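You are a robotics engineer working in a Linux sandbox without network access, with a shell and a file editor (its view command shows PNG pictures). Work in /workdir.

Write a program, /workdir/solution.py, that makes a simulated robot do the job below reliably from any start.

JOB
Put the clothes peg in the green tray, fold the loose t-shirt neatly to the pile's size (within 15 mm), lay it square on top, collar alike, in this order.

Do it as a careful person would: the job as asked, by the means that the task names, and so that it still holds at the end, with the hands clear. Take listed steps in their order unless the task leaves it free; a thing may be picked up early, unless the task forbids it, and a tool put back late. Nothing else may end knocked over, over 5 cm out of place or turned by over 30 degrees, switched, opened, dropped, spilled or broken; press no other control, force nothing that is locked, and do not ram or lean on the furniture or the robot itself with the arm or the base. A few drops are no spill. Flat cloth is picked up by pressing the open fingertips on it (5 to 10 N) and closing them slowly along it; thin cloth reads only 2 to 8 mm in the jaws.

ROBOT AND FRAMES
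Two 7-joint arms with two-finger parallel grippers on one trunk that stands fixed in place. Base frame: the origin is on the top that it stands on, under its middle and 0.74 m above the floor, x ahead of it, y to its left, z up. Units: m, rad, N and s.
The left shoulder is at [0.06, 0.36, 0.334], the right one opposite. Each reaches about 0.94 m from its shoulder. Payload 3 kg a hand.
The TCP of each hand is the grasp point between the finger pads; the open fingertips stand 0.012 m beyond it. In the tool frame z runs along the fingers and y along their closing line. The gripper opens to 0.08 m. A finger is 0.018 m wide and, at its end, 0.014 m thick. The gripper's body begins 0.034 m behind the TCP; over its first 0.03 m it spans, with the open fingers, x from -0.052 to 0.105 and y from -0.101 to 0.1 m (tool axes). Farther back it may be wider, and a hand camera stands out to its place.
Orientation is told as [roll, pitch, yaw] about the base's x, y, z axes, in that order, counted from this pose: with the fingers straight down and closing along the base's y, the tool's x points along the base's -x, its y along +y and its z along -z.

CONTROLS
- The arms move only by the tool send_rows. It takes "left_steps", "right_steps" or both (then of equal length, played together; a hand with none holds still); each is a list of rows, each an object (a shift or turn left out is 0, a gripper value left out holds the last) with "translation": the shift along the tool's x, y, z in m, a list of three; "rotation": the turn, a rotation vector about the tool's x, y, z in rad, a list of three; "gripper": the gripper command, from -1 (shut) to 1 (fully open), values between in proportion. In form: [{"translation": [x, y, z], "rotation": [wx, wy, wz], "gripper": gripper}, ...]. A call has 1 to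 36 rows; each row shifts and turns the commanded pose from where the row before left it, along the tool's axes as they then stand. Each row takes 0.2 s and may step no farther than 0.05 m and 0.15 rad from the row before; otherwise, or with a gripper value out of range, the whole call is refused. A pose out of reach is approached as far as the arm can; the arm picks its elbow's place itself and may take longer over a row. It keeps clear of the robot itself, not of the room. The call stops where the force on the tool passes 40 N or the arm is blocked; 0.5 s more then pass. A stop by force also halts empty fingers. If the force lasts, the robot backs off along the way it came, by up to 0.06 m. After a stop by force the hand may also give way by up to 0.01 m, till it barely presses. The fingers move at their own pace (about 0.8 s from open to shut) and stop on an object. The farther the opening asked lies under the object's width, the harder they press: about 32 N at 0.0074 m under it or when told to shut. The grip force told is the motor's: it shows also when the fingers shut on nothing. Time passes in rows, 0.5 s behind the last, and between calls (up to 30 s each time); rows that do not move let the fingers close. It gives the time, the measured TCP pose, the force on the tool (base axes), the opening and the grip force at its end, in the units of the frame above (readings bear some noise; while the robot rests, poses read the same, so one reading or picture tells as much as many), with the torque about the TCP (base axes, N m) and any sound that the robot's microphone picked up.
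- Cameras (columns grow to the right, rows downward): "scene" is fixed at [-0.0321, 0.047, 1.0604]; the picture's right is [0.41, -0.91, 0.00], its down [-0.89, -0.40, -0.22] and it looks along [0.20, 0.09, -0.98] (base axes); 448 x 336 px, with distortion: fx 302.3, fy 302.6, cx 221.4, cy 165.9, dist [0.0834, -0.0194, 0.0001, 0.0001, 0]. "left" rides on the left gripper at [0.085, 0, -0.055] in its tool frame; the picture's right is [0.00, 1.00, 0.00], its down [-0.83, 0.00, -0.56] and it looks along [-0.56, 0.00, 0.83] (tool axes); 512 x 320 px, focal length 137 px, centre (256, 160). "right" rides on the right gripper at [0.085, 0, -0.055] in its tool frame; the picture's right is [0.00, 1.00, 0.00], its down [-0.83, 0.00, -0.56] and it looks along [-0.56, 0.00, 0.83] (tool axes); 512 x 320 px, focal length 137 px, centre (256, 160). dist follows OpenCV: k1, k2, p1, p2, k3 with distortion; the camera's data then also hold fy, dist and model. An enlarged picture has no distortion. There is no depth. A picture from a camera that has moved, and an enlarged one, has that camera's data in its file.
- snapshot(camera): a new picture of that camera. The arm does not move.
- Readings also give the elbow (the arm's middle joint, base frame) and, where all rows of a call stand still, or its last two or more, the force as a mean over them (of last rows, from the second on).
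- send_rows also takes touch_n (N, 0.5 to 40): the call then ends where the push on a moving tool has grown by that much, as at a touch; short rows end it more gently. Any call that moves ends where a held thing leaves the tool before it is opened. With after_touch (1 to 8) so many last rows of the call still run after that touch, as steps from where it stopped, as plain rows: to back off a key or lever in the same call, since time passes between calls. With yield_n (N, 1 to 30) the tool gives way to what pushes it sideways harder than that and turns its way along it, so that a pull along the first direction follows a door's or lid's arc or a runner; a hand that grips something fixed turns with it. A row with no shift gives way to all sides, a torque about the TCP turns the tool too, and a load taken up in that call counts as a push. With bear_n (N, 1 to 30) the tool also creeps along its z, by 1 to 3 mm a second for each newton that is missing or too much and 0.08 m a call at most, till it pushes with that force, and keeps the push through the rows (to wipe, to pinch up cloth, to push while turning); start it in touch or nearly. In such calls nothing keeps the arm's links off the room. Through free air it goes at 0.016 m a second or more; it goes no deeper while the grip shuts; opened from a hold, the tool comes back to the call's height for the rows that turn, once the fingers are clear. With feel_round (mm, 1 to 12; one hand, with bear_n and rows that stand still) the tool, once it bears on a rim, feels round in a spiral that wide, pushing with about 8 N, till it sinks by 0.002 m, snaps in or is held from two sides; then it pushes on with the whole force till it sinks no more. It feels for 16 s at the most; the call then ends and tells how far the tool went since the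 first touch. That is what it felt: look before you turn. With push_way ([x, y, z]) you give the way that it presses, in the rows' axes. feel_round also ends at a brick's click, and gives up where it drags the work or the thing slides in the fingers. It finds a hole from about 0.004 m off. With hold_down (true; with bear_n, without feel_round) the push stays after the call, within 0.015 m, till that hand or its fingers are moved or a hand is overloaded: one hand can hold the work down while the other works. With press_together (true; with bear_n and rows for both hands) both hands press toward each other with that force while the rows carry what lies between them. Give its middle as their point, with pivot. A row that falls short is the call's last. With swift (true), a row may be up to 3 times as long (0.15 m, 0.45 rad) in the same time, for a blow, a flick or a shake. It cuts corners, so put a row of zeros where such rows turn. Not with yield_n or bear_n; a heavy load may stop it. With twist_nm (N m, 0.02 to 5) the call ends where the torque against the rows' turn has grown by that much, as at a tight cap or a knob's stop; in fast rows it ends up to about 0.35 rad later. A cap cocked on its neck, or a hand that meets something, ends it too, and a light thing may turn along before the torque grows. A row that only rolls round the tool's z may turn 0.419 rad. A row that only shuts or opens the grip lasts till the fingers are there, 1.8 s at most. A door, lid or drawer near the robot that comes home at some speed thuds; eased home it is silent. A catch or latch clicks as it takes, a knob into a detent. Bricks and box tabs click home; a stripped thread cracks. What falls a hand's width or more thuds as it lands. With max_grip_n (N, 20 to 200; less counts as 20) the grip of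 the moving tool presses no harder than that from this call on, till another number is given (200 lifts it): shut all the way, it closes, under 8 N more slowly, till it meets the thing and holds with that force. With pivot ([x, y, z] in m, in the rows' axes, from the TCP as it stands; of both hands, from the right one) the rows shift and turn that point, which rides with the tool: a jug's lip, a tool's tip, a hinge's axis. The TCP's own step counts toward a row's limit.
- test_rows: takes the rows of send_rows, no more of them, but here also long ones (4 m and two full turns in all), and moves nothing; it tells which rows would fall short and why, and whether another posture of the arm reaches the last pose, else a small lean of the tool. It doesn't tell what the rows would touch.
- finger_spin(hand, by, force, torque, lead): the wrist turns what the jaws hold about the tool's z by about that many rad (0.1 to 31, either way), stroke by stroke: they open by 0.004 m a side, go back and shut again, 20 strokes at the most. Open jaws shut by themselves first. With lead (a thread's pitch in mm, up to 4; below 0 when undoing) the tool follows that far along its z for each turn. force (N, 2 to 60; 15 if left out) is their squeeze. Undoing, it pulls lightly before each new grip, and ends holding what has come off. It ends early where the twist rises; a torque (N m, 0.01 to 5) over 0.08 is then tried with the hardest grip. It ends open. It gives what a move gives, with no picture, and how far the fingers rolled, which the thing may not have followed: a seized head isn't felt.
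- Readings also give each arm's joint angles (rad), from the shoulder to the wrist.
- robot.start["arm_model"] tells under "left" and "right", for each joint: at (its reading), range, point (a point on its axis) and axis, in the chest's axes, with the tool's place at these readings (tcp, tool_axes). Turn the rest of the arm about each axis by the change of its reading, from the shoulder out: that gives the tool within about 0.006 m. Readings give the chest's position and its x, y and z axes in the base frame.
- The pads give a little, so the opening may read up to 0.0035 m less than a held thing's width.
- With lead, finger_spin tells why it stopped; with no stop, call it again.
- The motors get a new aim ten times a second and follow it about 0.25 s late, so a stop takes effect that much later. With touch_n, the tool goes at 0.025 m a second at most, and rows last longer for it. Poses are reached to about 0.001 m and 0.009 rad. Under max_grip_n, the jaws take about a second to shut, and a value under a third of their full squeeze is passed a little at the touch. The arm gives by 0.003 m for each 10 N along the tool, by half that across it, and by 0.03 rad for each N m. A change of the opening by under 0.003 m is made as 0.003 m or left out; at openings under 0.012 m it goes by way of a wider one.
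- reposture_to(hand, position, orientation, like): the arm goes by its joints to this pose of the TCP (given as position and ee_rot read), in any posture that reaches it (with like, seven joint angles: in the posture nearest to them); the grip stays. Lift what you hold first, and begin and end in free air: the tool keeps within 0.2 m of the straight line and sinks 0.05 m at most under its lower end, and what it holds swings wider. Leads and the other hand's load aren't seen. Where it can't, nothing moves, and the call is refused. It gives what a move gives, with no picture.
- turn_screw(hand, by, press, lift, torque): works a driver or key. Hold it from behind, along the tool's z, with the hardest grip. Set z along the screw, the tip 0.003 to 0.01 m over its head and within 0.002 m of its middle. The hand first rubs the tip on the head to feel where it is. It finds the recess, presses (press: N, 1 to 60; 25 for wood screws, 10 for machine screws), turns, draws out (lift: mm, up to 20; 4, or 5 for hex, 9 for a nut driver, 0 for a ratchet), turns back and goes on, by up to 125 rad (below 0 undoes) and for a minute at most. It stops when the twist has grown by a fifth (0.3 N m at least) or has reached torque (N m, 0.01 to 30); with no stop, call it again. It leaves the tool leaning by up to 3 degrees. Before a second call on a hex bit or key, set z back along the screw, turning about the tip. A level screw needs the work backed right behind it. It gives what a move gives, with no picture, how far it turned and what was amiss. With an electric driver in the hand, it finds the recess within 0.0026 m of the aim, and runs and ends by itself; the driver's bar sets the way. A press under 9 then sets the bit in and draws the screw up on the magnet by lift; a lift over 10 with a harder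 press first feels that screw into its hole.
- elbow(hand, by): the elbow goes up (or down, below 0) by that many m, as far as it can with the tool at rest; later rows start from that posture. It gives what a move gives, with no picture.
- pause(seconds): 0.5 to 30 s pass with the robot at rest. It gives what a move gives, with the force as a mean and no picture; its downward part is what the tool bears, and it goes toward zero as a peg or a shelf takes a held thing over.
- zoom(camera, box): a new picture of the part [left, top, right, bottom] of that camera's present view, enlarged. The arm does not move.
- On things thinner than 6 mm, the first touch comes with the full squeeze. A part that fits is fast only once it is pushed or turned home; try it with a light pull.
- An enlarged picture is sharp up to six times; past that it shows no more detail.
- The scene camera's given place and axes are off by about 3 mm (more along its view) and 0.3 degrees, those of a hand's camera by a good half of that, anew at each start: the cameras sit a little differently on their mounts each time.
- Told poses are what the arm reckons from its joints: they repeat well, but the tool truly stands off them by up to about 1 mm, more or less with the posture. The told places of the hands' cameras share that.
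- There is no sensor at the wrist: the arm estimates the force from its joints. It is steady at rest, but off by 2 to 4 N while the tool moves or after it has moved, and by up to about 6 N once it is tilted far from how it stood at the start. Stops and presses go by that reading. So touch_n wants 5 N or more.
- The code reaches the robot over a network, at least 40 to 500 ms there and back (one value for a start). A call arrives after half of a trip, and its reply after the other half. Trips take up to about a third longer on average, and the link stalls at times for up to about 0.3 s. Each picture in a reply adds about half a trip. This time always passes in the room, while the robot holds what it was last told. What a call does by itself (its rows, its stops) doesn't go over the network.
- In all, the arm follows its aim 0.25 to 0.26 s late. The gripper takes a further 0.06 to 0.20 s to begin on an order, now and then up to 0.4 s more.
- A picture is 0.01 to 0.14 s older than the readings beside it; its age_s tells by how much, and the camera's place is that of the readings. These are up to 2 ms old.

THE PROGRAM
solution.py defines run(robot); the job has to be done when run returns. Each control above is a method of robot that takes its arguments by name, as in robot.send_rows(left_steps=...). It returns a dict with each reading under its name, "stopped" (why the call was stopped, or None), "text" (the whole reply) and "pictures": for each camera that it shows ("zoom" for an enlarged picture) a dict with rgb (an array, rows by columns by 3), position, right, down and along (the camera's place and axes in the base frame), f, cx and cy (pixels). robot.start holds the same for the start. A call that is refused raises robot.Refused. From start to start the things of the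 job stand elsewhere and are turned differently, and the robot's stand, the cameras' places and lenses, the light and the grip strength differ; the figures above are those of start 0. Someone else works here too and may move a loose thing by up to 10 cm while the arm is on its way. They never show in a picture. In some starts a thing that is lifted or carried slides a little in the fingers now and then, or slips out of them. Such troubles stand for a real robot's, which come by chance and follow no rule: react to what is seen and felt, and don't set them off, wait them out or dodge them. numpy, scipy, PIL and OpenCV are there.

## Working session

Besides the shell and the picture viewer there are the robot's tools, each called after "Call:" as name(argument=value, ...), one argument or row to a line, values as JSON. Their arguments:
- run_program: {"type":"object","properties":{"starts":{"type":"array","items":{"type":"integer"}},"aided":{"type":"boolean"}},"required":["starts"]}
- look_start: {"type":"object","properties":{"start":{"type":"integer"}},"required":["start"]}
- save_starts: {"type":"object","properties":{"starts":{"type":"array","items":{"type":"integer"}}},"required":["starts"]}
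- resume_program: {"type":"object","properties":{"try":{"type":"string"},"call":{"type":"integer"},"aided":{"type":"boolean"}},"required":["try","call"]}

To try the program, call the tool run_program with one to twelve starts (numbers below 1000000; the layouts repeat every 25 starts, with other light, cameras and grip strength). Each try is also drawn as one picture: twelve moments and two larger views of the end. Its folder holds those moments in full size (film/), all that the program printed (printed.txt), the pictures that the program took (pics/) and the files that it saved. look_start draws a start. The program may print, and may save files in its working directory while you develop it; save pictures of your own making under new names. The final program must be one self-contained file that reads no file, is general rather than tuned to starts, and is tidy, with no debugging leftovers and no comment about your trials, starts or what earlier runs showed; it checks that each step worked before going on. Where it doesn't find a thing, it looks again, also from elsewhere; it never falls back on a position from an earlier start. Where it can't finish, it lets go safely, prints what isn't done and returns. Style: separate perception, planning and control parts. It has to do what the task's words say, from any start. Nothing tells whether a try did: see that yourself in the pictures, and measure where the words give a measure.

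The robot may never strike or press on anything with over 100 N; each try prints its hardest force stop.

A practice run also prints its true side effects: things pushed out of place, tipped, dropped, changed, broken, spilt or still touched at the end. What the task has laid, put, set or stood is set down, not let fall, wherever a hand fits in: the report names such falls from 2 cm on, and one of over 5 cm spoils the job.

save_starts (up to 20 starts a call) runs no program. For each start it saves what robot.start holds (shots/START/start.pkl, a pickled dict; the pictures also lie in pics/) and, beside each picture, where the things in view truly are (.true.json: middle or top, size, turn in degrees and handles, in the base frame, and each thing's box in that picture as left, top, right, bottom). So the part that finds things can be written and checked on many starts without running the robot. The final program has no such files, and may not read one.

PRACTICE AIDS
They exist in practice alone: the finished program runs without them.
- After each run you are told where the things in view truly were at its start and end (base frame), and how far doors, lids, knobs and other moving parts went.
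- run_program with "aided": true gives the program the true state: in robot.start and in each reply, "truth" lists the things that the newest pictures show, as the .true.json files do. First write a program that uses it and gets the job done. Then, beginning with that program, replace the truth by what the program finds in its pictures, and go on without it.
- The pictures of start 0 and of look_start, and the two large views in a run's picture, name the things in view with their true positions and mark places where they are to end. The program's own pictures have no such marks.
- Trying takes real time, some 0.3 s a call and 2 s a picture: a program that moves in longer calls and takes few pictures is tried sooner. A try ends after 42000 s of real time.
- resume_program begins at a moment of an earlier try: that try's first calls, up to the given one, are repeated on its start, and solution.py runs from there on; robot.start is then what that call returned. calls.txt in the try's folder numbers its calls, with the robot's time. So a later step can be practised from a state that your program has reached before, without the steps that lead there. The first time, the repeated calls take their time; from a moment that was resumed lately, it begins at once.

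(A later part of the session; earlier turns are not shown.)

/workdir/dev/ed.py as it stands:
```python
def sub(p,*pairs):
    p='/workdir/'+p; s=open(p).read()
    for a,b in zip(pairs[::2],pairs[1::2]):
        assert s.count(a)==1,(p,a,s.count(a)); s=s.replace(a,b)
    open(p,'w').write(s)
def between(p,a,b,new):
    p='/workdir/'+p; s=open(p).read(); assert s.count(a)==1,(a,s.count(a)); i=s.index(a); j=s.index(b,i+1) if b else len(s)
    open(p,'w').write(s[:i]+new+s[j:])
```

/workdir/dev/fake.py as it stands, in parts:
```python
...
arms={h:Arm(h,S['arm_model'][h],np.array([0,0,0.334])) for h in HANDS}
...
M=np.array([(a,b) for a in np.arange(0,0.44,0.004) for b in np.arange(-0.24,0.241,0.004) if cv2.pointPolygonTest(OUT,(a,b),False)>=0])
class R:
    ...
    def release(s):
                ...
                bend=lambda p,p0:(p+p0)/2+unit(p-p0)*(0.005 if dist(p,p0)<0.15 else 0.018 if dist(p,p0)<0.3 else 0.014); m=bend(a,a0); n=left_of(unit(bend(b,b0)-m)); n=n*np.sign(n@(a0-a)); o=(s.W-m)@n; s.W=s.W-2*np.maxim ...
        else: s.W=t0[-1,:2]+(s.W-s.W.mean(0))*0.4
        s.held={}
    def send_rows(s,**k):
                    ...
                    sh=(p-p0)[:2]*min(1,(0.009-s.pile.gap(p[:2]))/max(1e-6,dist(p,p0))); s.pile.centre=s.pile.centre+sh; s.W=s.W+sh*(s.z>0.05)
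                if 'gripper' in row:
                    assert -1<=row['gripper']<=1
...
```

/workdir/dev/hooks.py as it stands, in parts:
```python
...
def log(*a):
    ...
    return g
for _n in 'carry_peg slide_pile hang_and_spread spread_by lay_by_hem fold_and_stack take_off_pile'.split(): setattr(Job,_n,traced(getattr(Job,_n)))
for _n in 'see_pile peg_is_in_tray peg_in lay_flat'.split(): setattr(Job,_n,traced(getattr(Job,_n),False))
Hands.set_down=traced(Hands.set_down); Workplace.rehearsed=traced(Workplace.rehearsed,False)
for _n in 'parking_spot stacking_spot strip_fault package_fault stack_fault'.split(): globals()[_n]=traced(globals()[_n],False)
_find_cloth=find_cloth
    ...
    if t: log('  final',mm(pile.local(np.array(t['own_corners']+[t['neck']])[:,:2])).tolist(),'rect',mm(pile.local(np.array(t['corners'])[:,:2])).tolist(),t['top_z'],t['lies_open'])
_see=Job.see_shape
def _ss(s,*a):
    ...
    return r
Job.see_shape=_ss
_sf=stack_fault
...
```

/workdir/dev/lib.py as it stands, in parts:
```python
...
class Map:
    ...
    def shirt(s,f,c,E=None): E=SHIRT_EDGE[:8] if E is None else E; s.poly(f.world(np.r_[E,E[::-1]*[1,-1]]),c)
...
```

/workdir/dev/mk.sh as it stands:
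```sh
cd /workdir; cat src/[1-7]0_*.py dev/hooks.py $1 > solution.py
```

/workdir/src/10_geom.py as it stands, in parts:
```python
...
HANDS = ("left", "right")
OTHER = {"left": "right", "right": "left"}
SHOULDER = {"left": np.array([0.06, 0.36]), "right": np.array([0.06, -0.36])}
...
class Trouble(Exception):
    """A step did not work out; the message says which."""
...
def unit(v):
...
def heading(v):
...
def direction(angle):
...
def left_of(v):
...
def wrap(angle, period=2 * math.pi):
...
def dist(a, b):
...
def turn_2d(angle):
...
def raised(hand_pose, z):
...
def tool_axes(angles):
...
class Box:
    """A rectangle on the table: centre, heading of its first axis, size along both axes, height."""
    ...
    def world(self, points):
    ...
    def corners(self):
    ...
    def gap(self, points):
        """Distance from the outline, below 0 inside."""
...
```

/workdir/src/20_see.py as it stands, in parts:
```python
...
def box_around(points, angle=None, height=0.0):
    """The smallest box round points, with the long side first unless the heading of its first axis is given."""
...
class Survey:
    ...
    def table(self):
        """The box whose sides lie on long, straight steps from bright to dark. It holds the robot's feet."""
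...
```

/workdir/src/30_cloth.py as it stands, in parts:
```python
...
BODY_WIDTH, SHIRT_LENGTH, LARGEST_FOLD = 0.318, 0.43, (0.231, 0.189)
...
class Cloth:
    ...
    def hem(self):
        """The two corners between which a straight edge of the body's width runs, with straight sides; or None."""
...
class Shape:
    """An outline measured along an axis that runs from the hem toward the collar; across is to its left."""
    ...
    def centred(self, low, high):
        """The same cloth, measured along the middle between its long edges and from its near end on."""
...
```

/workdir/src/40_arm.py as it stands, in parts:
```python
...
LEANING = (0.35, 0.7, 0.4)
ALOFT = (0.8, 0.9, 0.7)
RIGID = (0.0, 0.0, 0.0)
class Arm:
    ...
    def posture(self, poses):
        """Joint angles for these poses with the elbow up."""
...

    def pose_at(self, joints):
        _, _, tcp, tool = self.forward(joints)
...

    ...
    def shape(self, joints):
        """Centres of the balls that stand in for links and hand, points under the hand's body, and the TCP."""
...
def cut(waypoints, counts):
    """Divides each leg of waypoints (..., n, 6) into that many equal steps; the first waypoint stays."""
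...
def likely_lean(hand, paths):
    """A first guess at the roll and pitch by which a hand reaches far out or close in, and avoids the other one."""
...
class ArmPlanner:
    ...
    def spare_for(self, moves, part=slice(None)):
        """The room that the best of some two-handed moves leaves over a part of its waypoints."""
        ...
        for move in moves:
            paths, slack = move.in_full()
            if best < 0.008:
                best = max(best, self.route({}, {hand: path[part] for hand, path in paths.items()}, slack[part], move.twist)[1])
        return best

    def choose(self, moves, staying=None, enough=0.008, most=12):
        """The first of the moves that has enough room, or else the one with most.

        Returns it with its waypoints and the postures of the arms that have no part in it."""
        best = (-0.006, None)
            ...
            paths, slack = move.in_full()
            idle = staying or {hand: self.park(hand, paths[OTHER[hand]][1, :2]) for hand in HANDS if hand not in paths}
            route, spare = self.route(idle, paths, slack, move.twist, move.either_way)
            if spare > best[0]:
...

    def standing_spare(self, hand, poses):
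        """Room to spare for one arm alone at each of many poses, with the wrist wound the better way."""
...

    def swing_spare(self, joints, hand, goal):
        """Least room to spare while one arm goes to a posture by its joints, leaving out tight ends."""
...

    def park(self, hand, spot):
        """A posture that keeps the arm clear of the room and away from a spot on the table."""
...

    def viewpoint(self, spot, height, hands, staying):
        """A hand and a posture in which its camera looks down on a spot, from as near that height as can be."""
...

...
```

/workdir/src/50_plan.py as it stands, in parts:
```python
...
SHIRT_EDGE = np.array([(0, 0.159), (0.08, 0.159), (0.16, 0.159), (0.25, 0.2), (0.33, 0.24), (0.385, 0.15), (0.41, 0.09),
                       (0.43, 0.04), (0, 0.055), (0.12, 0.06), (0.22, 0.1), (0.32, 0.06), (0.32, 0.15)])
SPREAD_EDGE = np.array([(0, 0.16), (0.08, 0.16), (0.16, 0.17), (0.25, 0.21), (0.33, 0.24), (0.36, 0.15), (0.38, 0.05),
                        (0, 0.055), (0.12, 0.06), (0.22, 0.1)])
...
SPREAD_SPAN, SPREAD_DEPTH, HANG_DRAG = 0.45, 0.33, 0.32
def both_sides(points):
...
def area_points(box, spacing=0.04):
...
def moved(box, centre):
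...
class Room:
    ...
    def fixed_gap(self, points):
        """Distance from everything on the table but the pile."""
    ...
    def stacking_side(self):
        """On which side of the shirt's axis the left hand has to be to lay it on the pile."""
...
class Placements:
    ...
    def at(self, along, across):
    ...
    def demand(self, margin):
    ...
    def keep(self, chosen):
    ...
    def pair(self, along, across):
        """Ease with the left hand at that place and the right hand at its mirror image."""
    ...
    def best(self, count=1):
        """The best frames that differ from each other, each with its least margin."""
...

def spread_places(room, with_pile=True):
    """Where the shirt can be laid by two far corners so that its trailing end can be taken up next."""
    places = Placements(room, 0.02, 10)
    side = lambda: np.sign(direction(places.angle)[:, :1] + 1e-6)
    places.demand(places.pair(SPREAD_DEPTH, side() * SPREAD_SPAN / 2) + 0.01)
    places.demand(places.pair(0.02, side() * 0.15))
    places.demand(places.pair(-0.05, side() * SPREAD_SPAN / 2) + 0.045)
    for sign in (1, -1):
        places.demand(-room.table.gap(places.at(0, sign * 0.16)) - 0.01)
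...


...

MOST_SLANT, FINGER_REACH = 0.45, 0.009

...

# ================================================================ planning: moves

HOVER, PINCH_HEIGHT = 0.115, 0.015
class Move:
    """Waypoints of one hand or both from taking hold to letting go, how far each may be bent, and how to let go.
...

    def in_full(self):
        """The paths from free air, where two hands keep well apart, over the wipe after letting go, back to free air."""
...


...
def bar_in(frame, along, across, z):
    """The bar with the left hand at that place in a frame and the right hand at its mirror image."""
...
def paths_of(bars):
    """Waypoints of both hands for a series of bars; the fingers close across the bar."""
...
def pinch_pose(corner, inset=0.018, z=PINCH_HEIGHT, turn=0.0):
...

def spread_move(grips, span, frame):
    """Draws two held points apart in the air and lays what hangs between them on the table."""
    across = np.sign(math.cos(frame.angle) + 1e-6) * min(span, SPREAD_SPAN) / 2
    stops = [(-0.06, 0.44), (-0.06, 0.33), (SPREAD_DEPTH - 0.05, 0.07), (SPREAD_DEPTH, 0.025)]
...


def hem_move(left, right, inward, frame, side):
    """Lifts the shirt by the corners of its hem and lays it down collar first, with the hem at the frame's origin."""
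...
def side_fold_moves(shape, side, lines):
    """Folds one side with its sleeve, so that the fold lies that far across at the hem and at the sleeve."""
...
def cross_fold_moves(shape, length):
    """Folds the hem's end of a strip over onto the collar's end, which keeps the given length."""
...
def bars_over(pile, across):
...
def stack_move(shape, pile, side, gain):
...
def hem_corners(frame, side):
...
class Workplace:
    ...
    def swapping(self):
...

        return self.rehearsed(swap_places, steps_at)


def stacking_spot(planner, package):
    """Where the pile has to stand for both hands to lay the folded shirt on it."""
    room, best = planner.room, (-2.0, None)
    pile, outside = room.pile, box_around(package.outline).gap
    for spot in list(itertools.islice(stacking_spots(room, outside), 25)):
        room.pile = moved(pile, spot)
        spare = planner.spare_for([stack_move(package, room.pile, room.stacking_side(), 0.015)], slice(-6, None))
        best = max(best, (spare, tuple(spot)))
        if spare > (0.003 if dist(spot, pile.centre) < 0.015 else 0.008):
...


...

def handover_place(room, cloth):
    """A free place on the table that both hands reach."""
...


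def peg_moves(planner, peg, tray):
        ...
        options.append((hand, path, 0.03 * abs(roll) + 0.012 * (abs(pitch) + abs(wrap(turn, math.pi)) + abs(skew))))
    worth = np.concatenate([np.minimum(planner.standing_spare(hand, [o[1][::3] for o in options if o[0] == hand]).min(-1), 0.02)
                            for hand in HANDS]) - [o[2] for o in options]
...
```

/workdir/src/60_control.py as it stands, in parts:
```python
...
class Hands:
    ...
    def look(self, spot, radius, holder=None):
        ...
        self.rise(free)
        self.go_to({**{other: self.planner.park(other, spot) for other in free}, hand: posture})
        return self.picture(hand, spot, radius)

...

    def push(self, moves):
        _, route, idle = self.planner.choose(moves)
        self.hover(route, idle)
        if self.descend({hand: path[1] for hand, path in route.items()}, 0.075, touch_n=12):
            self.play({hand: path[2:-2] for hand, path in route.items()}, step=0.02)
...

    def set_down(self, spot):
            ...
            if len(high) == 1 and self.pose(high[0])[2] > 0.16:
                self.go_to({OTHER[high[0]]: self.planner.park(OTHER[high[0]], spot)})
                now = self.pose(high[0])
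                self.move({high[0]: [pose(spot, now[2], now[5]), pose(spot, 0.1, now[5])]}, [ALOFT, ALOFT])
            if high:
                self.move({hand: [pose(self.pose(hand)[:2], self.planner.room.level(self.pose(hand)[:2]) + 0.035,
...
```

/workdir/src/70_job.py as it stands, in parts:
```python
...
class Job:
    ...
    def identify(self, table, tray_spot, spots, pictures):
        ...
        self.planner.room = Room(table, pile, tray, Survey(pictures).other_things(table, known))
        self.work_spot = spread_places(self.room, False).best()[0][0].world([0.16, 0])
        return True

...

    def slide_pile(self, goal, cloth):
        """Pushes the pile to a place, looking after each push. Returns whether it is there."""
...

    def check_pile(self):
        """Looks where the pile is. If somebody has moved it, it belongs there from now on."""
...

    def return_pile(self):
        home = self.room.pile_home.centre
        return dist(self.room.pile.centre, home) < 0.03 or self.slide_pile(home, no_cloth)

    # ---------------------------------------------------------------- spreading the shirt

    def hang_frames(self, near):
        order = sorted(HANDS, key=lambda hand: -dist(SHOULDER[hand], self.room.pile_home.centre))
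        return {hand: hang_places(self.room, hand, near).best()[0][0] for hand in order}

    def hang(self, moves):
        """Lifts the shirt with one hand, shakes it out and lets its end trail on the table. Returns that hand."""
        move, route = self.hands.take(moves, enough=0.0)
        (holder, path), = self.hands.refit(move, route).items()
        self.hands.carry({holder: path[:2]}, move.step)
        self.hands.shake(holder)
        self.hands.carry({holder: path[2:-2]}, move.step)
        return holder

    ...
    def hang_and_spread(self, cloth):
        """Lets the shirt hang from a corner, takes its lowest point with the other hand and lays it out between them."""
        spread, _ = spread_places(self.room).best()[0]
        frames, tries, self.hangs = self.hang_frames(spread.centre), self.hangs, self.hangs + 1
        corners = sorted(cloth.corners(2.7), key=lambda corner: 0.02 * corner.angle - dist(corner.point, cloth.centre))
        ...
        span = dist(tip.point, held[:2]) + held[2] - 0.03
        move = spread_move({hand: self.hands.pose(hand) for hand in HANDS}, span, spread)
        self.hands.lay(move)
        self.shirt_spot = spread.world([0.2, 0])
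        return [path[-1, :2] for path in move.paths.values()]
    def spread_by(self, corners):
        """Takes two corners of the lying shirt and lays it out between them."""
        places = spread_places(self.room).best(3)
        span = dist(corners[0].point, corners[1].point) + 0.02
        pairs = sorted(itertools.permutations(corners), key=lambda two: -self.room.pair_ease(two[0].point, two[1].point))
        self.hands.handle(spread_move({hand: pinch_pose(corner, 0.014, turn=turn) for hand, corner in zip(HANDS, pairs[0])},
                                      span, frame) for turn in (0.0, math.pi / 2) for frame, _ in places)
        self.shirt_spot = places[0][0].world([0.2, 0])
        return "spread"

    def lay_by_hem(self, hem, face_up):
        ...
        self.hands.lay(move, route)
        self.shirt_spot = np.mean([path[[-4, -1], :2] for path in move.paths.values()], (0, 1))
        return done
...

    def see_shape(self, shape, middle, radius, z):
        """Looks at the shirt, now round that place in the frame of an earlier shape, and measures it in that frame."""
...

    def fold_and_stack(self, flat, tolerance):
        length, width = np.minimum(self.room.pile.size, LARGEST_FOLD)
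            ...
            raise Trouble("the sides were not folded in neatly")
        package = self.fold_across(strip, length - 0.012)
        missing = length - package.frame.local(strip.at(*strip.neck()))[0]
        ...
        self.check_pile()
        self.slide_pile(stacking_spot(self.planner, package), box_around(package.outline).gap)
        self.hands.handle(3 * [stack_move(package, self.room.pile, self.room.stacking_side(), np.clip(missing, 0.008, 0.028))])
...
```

```bash
cd /workdir/dev; python - <<'E'
from ed import *
between('src/50_plan.py','MOST_SLANT, FINGER_REACH','# ================================================================ planning: moves','''MOST_SLANT, FINGER_REACH, PUSH_LEAN = 0.45, 0.009, 0.4


def edge_points(box):
    return cut(box.corners()[[0, 1, 2, 3, 0]], [11] * 4)


def no_cloth(points):
    return np.ones(points.shape[:-1])


def pile_gap(room, pile, centres, cloth):
    """Room (m) round the pile at many centres; cloth gives the distance of points from the loose shirt."""
    points = centres[..., None, :] + edge_points(moved(pile, (0, 0)))
    return np.minimum(room.fixed_gap(points), cloth(points)).min(-1)


def slide_margin(room, pile, cloth, starts, ends):
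    """Room to spare (m) as the pile slides straight; it need not have more than it starts with."""
    gaps = [pile_gap(room, pile, starts + share * (ends - starts), cloth) for share in np.linspace(0, 1, 7)]
    return np.minimum(np.min(gaps, 0) - np.minimum(gaps[0], 0.008) + 0.003, -room.table.gap(ends) - 0.1)


def pushed_side(pile, shift):
    """For shifts of the pile: the heading of the side that is pushed and the middle of the fingers, from its centre."""
    quarter = np.round(wrap(heading(shift) - pile.angle) / (math.pi / 2))
    angle, depth = pile.angle + quarter * math.pi / 2, pile.size[quarter.astype(int) % 2] / 2
    slant = wrap(heading(shift) - angle)
    way = direction(angle)
    return angle, slant, -(depth + FINGER_REACH)[..., None] * way - (0.7 * depth * np.tan(slant))[..., None] * left_of(way)


def push_margin(room, pile, starts, ends):
    """Room to spare (m) for pushes from the side by a hand that leans back."""
    starts, ends = np.broadcast_arrays(starts, ends)
    angle, slant, contact = pushed_side(pile, ends - starts)
    way = direction(angle)
    ease = lambda hand, at: np.minimum(room.ease(hand, at - 0.04 * way), dist(at - 0.09 * way, SHOULDER[hand]) - 0.3)
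    margins = [0.1 * (MOST_SLANT - np.abs(slant)), slide_margin(room, pile, no_cloth, starts, ends),
               np.max([np.minimum(ease(hand, starts + contact), ease(hand, ends + contact)) for hand in HANDS], 0)]
    margins += [room.fixed_gap(starts + contact - back * way + across * left_of(way)) - 0.012
                for back, across in ((0.015, 0.05), (0.015, -0.05), (0.05, 0.0))]
    return np.min(margins, 0)


def slide_stops(pile, goal, margin_of):
    """The stops of the shortest way, of one or two straight legs, by which the pile gets to a goal; or None."""
    if dist(pile.centre, goal) < 0.004 or margin_of(pile.centre, goal) > 0:
        return [goal]
    vias = area_points(Box((pile.centre + goal) / 2, pile.angle, (0.36, 0.36)), 0.02)
    margin = np.minimum(margin_of(pile.centre, vias), margin_of(vias, goal))
    cost = dist(vias, pile.centre) + dist(vias, goal) - 4 * np.minimum(margin, 0.02) + 10 * (margin <= 0)
    return [vias[cost.argmin()], goal] if margin.max() > 0 else None


def drag_stops(room, goal, cloth):
    pile = moved(goal, room.pile.centre)
    return slide_stops(pile, goal.centre, functools.partial(slide_margin, room, pile, cloth))


def homeward_stops(room, pile):
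    return slide_stops(pile, room.pile_home.centre, functools.partial(push_margin, room, pile))


def is_home(room, pile):
    return dist(pile.centre, room.pile_home.centre) < 0.025 and abs(wrap(pile.angle - room.pile_home.angle)) < 0.2


def pile_spots(room):
    return area_points(Box(room.pile_home.centre, room.table.angle, (0.599, 0.279)), 0.02)


def parking_place(room, cloth):
    """Where the pile leaves enough room to spread and fold the shirt, as near its home as can be."""
    home, spots, scores = room.pile_home, pile_spots(room), []
    for places_for, edge in ((flat_places, SHIRT_EDGE), (spread_places, SPREAD_EDGE)):
        by_side = []
        for places in (places_for(room, side, False) for side in (1, -1)):
            places.keep(np.argsort(-places.least)[:200])
            cover = np.stack([places.at(*point) for point in both_sides(edge)], 1)
            by_side.append([np.minimum(places.least, moved(home, s).gap(cover).min(1) - 0.012).max() for s in spots])
        scores.append(np.max(by_side, 0))
    worth = np.minimum(scores, 0.03).T @ [1, 0.5] - 0.02 * dist(spots, home.centre) - 0.004 * (dist(spots, room.pile.centre) > 0.015)
    options = (moved(home, spot) for spot in spots[np.argsort(-worth)[:60]])
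    return next((pile for pile in options if drag_stops(room, pile, cloth)), room.pile)


''')
sub('src/50_plan.py',
'''def spread_places(room, with_pile=True):''','''def spread_places(room, side, with_pile=True):''',
'''    side = lambda: np.sign(direction(places.angle)[:, :1] + 1e-6)
    places.demand(places.pair(SPREAD_DEPTH, side() * SPREAD_SPAN / 2) + 0.01)
    places.demand(places.pair(0.02, side() * 0.15))
    places.demand(places.pair(-0.05, side() * SPREAD_SPAN / 2) + 0.045)
''','''    places.demand(places.pair(SPREAD_DEPTH, side * SPREAD_SPAN / 2) + 0.01)
    places.demand(places.pair(0.02, side * 0.15))
    places.demand(places.pair(-0.05, side * SPREAD_SPAN / 2) + 0.045)
''',
'def spread_move(grips, span, frame):','def spread_move(grips, span, frame, side):',
'across = np.sign(math.cos(frame.angle) + 1e-6) * min','across = side * min',
'''        return self.rehearsed(swap_places, steps_at)
''','''        return self.rehearsed(swap_places, steps_at)

    @functools.cached_property
    def spreading(self):
        def steps_at(frame, side):
            grips = {hand: path[0] for hand, path in paths_of([bar_in(frame, 0.2, side * 0.2, PINCH_HEIGHT)]).items()}
            return [([spread_move(grips, SPREAD_SPAN, frame, side)], self.LANDING),
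                    ([hem_move(*hem_corners(frame, side), direction(frame.angle), frame, side)], self.START)]

        return self.rehearsed(spread_places, steps_at)
''')
between('src/50_plan.py','def stacking_spot(','def handover_place','''def stacking_options(planner, cloth):
    """The pile as it stands, then where else both hands are likely to reach over it and it can be pushed home from."""
    room, home, options = planner.room, planner.room.pile_home, []
    for turn in (0.0, 0.18, -0.18, 0.36, -0.36):
        turned, spots = Box(home.centre, home.angle + turn, home.size, home.height), pile_spots(room)
        fit = (pile_gap(room, turned, spots, cloth) > 0.006) & (dist(spots, home.centre) >= (abs(turn) - 0.18) / 1.5)
        options += [moved(turned, spot) for spot in spots[fit]]
    poses = {hand: np.array(path) for hand, path in paths_of(
        [b for pile in options for b in bars_over(pile, room.stacking_side() * 0.083)[::3]]).items()}
    poses["left"][:, 5] += math.pi
    for hand in HANDS:
        poses[hand][:, 3:5] = np.clip(likely_lean(hand, poses), np.negative(LEANING[:2]), LEANING[:2])
    worth = np.minimum(planner.standing_spare(poses).reshape(-1, 2).min(1), 0.012) - [
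        0.1 * dist(pile.centre, home.centre) + 0.04 * abs(pile.angle - home.angle) - 0.01 * is_home(room, pile) for pile in options]
    if worth.max() < 0.015 or is_home(room, room.pile):
        yield room.pile
    for pile in (options[i] for i in np.argsort(-worth)[:80]):
        if drag_stops(room, pile, cloth) and (is_home(room, pile) or homeward_stops(room, pile)):
            yield pile


def stacking_place(planner, package):
    """Where the pile has to stand for both hands to lay the folded shirt on it."""
    room, standing, rated = planner.room, planner.room.pile, []
    for pile in itertools.islice(stacking_options(planner, box_around(package.outline).gap), 25):
        room.pile = pile
        rated.append((planner.spare_for([stack_move(package, pile, room.stacking_side(), 0.015)], Workplace.LANDING), pile))
        room.pile = standing
        if rated[-1][0] > (0.004 if pile is standing else 0.01):
            break
    return max(rated, key=lambda option: option[0], default=(0, standing))[1]


def drag_moves(pile, shift, turn):
    """Slides and turns the bare pile with the open fingertips of either hand on top."""
    start, z = pile.centre - 0.1 * shift, pile.height + 0.012
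    yaws = {hand: heading(start - SHOULDER[hand]) for hand in sorted(HANDS, key=lambda hand: abs(dist(start, SHOULDER[hand]) - 0.5))}
    return [Move({hand: [pose(start, z, yaw, lean), pose(start + shift, z, yaw + turn, lean)]}, [RIGID] * 2,
                 twist=0.5, either_way=False) for lean in (0.0, 0.3, 0.55) for hand, yaw in yaws.items()]


def push_moves(pile, goal, turn):
    """Slides the pile from the side with the open fingers of either hand, which leans back to clear what lies on it."""
    angle, _, contact = pushed_side(pile, goal - pile.centre)
    way, yaw = direction(angle), float(angle) + math.pi
    stops = [(pile.centre + contact - 0.018 * way, yaw), (goal + turn_2d(turn) @ contact, yaw + turn)]
    stops.append((stops[1][0] - 0.02 * way, yaw + turn))
    return [Move({hand: [pose(xy, 0.018, y, PUSH_LEAN) for xy, y in stops]}, [(0.0, 0.05, 0.0)] * 3, twist=0.0, either_way=False)
            for hand in sorted(HANDS, key=lambda hand: dist(SHOULDER[hand], goal))]


''')
sub('src/50_plan.py','planner.standing_spare(hand, [o[1][::3] for o in options if o[0] == hand])','planner.standing_spare({hand: [o[1][::3] for o in options if o[0] == hand]})')
between('src/40_arm.py','    def standing_spare','    def swing_spare','''    def standing_spare(self, poses):
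        """Room to spare for one arm or both at each of many poses."""
        poses = {hand: np.array(some, float) for hand, some in poses.items()}
        return self.spare({hand: self.arms[hand].easy_posture(some) for hand, some in poses.items()},
                          {hand: some[..., :3] for hand, some in poses.items()}).min(-1)

''')
between('src/40_arm.py','    def park(','    def viewpoint','''    def park(self, hand, spot, busy):
        """A posture that keeps the arm clear of the room and of the other arm's busy postures, and away from a spot."""
        arm = self.arms[hand]
        poses = np.array([pose(arm.shoulder + reach * direction(bearing), z, bearing)
                          for bearing in -arm.sense * np.linspace(-1.2, 2.2, 18)
                          for reach, z in ((0.42, 0.3), (0.52, 0.3), (0.33, 0.36), (0.36, 0.6))])
        postures = arm.posture(poses)
        spare = self.spare({hand: postures[:, None], OTHER[hand]: busy[None]}, {hand: poses[:, None, :3]}).min(1)
        outwards = -arm.sense * wrap(poses[:, 5] - heading(spot - arm.shoulder))
        return postures[np.argmax(60 * np.minimum(spare.min(-1), 0.02) + 15 * np.minimum(spare[:, -1], 0.1)
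                                  - np.abs(outwards - 1.45) - poses[:, 2])]

''')
sub('src/40_arm.py','''    def pose_at(self''','''    def easy_posture(self, poses):
        """The same with the wrist wound the better way."""
        middle = heading(poses[..., :2] - self.shoulder)[..., None] + 0.78 * self.sense
        return self.posture(np.concatenate([poses[..., :5], middle + wrap(poses[..., 5:] - middle)], -1))

    def pose_at(self''',
'''            idle = staying or {hand: self.park(hand, paths[OTHER[hand]][1, :2]) for hand in HANDS if hand not in paths}
''','''            idle = staying or {OTHER[hand]: self.park(OTHER[hand], path[1, :2], self.arms[hand].easy_posture(path))
                               for hand, path in paths.items() if OTHER[hand] not in paths}
''')
sub('src/60_control.py','self.planner.park(other, spot) for other in free}','self.planner.park(other, spot, posture[None]) for other in free if other != hand}',
'''                self.go_to({OTHER[high[0]]: self.planner.park(OTHER[high[0]], spot)})
                now = self.pose(high[0])
                self.move({high[0]: [pose(spot, now[2], now[5]), pose(spot, 0.1, now[5])]}, [ALOFT, ALOFT])
''','''                hand, now = high[0], self.pose(high[0])
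                path = np.array([pose(spot, now[2], now[5]), pose(spot, 0.1, now[5])])
                self.go_to({OTHER[hand]: self.planner.park(OTHER[hand], spot, self.planner.arms[hand].easy_posture(path))})
                self.move({hand: path}, [ALOFT, ALOFT])
''',
'''        paths, slack = move.in_full()
        if route:
            paths = {hand: np.c_[path[:, :3], route[hand][:, 3:]] for hand, path in paths.items()}
        paths = {hand: np.vstack([self.pose(hand), path[2:]]) for hand, path in paths.items()}
        slack = np.array([RIGID, *slack[2:]]) * (0.3 if route else 1.0)
        route, spare = self.planner.route(self.joints(), paths, slack)
        if spare < -0.015:
''','''        paths, slack = move.in_full()
        paths = {hand: np.vstack([self.pose(hand), path[2:]]) for hand, path in (route or paths).items()}
        fits = []
        for freedom in (0.3, 0.5, 0.7) if route else (1.0, 1.0, 1.0):
            if all(spare < 0.002 for _, spare in fits):
                fits.append(self.planner.route(self.joints(), paths, freedom * np.array([RIGID, *slack[2:]])))
        route, spare = max(fits, key=lambda fit: fit[1])
        if spare < -0.02:
''',
'''    def push(self, moves):
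        _, route, idle = self.planner.choose(moves)
        self.hover(route, idle)
''','''    def drag(self, moves):
        """Bears down lightly with the open fingertips and slides what lies under them."""
        _, route, idle = self.planner.choose(moves)
        self.hover(route, idle)
        (hand, path), = route.items()
        self.descend({hand: raised(path[1], path[1, 2] - 0.004)}, 0.075, touch_n=5)
        now = self.pose(hand)
        self.play({hand: [raised(path[2], now[2])]}, step=0.012, bear_n=4, push_way=(-tool_axes(now[3:])[2]).tolist())
        self.rise()

    def push(self, route, idle):
        self.hover(route, idle)
''')
between('src/70_job.py','    def slide_pile','    def check_pile','''    def drag_pile(self, goal, cloth):
        """Slides the bare pile to a place, looking after each stroke; the fingertips creep on it, so they go farther."""
        for _ in range(7):
            pile = self.room.pile
            turn = wrap(goal.angle - pile.angle)
            stops = (dist(pile.centre, goal.centre) > 0.008 or abs(turn) > 0.07) and drag_stops(self.room, goal, cloth)
            if not stops:
                return
            shift = unit(stops[0] - pile.centre) * min(dist(stops[0], pile.centre), 0.2)
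            self.hands.drag(drag_moves(pile, 1.12 * shift + 0.003 * unit(shift), 1.3 * turn))
            self.see_pile(pile.centre + shift)

    def make_room(self):
        cloth = self.see_shirt(0.26)
        outside = lambda points: 0.01 - cloth.depth(points)
        self.attempt(self.drag_pile, parking_place(self.room, outside), outside)
        self.workplace = Workplace(self.planner)

''')
between('src/70_job.py','    def return_pile','    # ---------------------------------------------------------------- spreading','''    def return_pile(self):
        """Pushes the pile back to where it stood, looking after each push. Returns whether it is there."""
        for _ in range(5):
            pile = self.room.pile
            if is_home(self.room, pile):
                break
            goal = (homeward_stops(self.room, pile) or [self.room.pile_home.centre])[0]
            most = 1.5 * dist(pile.centre, goal)
            self.room.pile = Box(pile.centre, pile.angle, pile.size)
            try:
                _, route, idle = self.planner.choose(push_moves(pile, goal, np.clip(wrap(self.room.pile_home.angle - pile.angle), -most, most)))
            finally:
                self.room.pile = pile
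            self.hands.push(route, idle)
            self.see_pile(goal)
        return is_home(self.room, self.room.pile)

''')
sub('src/70_job.py','self.work_spot = spread_places(self.room, False).best()[0][0].world([0.16, 0])','self.work_spot = spread_places(self.room, 1, False).best()[0][0].world([0.16, 0])',
'        spread, _ = spread_places(self.room).best()[0]\n','        spread, side = self.workplace.spreading[0]\n',
'for hand in HANDS}, span, spread)','for hand in HANDS}, span, spread, side)',
'        places = spread_places(self.room).best(3)\n','',
'''        self.hands.handle(spread_move({hand: pinch_pose(corner, 0.014, turn=turn) for hand, corner in zip(HANDS, pairs[0])},
                                      span, frame) for turn in (0.0, math.pi / 2) for frame, _ in places)
        self.shirt_spot = places[0][0].world([0.2, 0])
''','''        grips = [{hand: pinch_pose(corner, 0.014, turn=turn) for hand, corner, turn in zip(HANDS, pairs[0], turns)}
                 for turns in itertools.product((0.0, math.pi / 2), repeat=2)]
        move = self.hands.handle(spread_move(two, span, *place) for two in grips for place in self.workplace.spreading)
        self.shirt_spot = move.landing_spot()
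''',
'self.shirt_spot = np.mean([path[[-4, -1], :2] for path in move.paths.values()], (0, 1))','self.shirt_spot = move.landing_spot()',
'self.shirt_spot = spread.world([0.2, 0])','self.shirt_spot = move.landing_spot()',
'self.slide_pile(stacking_spot(self.planner, package), box_around(package.outline).gap)','self.drag_pile(stacking_place(self.planner, package), box_around(package.outline).gap)')
sub('src/50_plan.py','''    def in_full(self):''','''    def landing_spot(self):
        return np.mean([path[[-1 - self.landing, -1], :2] for path in self.paths.values()], (0, 1))

    def in_full(self):''')
sub('dev/hooks.py','carry_peg slide_pile','carry_peg drag_pile','parking_spot stacking_spot','parking_place stacking_place')
sub('dev/fake.py',"                if 'gripper' in row:","                if 'bear_n' in k: s.pile.centre=s.pile.centre+0.82*(p-p0)[:2]; s.pile.angle+=0.65*(A@row['rotation'])[2]\n                if 'gripper' in row:",
"(s.W-s.W.mean(0))*0.4","(M-M.mean(0))*0.45")
E
cat > sum.sh <<'E'
for n in $*; do echo "== $n"; W=150 sh /workdir/dev/lg.sh /tmp/fake/999_start$n | grep '!\|stacking_place\|TRANSIT -.02\|Error' | cut -c1-110| head -${N:-4}; done
E
sh mk.sh; time L="1 4 23 24 11 17 5 2" T=130 sh all.sh | grep .; sh sum.sh 1 4 23 24 11 17 5 2
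```

```text
4 calls 545 cpu 74 pile off 0.026 shirt [-0.003 -0.001] [0.204 0.184] peg True 
Not done ['fold the t-shirt neatly and lay it on the pile'] the t-shirt did not come out neat 1 calls 500 cpu 90 pile off 0.000 shirt [0.303 0.342] [0.257 0.242] peg True 
23 calls 185 cpu 53 pile off 0.007 shirt [-0.003  0.001] [0.203 0.184] peg True 
11 calls 219 cpu 32 pile off 0.002 shirt [-0.004  0.001] [0.203 0.184] peg True 
24 calls 259 cpu 72 pile off 0.008 shirt [-0.002 -0.   ] [0.206 0.181] peg True 
5 calls 196 cpu 22 pile off 0.021 shirt [-0.004  0.001] [0.203 0.183] peg True 
17 calls 202 cpu 37 pile off 0.004 shirt [-0.004  0.002] [0.203 0.183] peg True 
2 calls 229 cpu 65 pile off 0.001 shirt [-0.004  0.002] [0.203 0.184] peg True 
== 1
[169 0m] < stacking_place Box([ .447 -.589],63,[.233 .192])
[169 0m] ! fold_and_stack there is no room for the arms to make a move
[280 1m] < stacking_place Box([ .447 -.589],63,[.233 .192])
[280 1m] ! fold_and_stack there is no room for the arms to make a move
== 4
[170 1m] < stacking_place Box([ .494 -.506],31,[.232 .191])
[178 1m] ! fold_and_stack there is no room for the arms to make a move
[208 1m] ! hang_and_spread there is no room for the arms to make a move
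[339 1m] < stacking_place Box([ .494 -.506],31,[.232 .191])
== 23
[152 1m] < stacking_place Box([ .417 -.47 ],44,[.232 .191])
== 24
[73 0m] ! hang_and_spread there is no room for the arms to make a move
[202 1m] < stacking_place Box([ .467 -.424],33,[.232 .192])
== 11
[186 0m] < stacking_place Box([.652 .344],131,[.232 .192])
== 17
[177 1m] < stacking_place Box([.662 .397],148,[.233 .191])
== 5
[171 0m] < stacking_place Box([.453 .506],-189,[.232 .191])
== 2
[204 1m] < stacking_place Box([.692 .346],136,[.231 .19 ])
real	4m12.045s
user	7m22.457s
sys	0m2.772s
```

```bash
cd /workdir/dev; python - <<'E'
from ed import *
between('src/70_job.py','    def see_shape','    def fold_and_stack','''    def fold(self, shape, moves, middle, radius, z):
        """Makes a fold and measures the shirt, now round that middle. A try that left it as it was is made again."""
        for _ in range(3):
            done = self.attempt(self.hands.handle, 2 * moves)
            self.shirt_spot = shape.at(*middle)
            cloth = self.see_shirt(radius, z)
            if done:
                return Shape(cloth.outline, shape.frame.centre, shape.frame.angle)
            if np.abs(cloth.depth(shape.outline)).max() > 0.02:
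                break
        raise Trouble("a fold could not be made")

    def fold_sides(self, flat, width):
        """Folds both sides of the flat shirt in, a little more at the hem. Returns the strip."""
        lines = width / 2 - np.array([0.007, 0.0])
        shape = self.fold(flat, side_fold_moves(flat, 1, lines), (SHIRT_LENGTH / 2, -0.04), 0.28, 0.004)
        misses = np.array([shape.edge(1, *part).mean() for part in ((0.03, 0.12), (0.27, 0.36))]) - lines
        if np.abs(misses).max() > 0.025:
            raise Trouble("the first side was not folded in straight")
        moves = side_fold_moves(shape, -1, 0.7 * misses - lines)
        return self.fold(shape, moves, (SHIRT_LENGTH / 2, 0), 0.26, 0.008).centred(0.03, 0.36)

''')
sub('src/70_job.py','package = self.fold_across(strip, length - 0.012)','package = self.fold(strip, cross_fold_moves(strip, length - 0.012), (0.32, 0), 0.2, 0.014).centred(0.25, 0.38)')
sub('dev/hooks.py','_see=Job.see_shape','_see=Job.fold','Job.see_shape=_ss','''Job.fold=_ss
_shake=Hands.shake
def _sh(s,hand):
    z=lambda:(np.array(STATE['truth']['own_corners']+[STATE['truth']['neck']])[:,2]*100).round().astype(int) if STATE['truth'] else None
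    a=z(); _shake(s,hand); log('shake',a,z(),s.opening(hand))
Hands.shake=_sh''','CAP=100','CAP=75')
E
sh mk.sh; python fake.py 8
```

```text
8 calls 182 cpu 50 pile off 0.000 shirt [-0.004  0.001] [0.203 0.182] peg True
```

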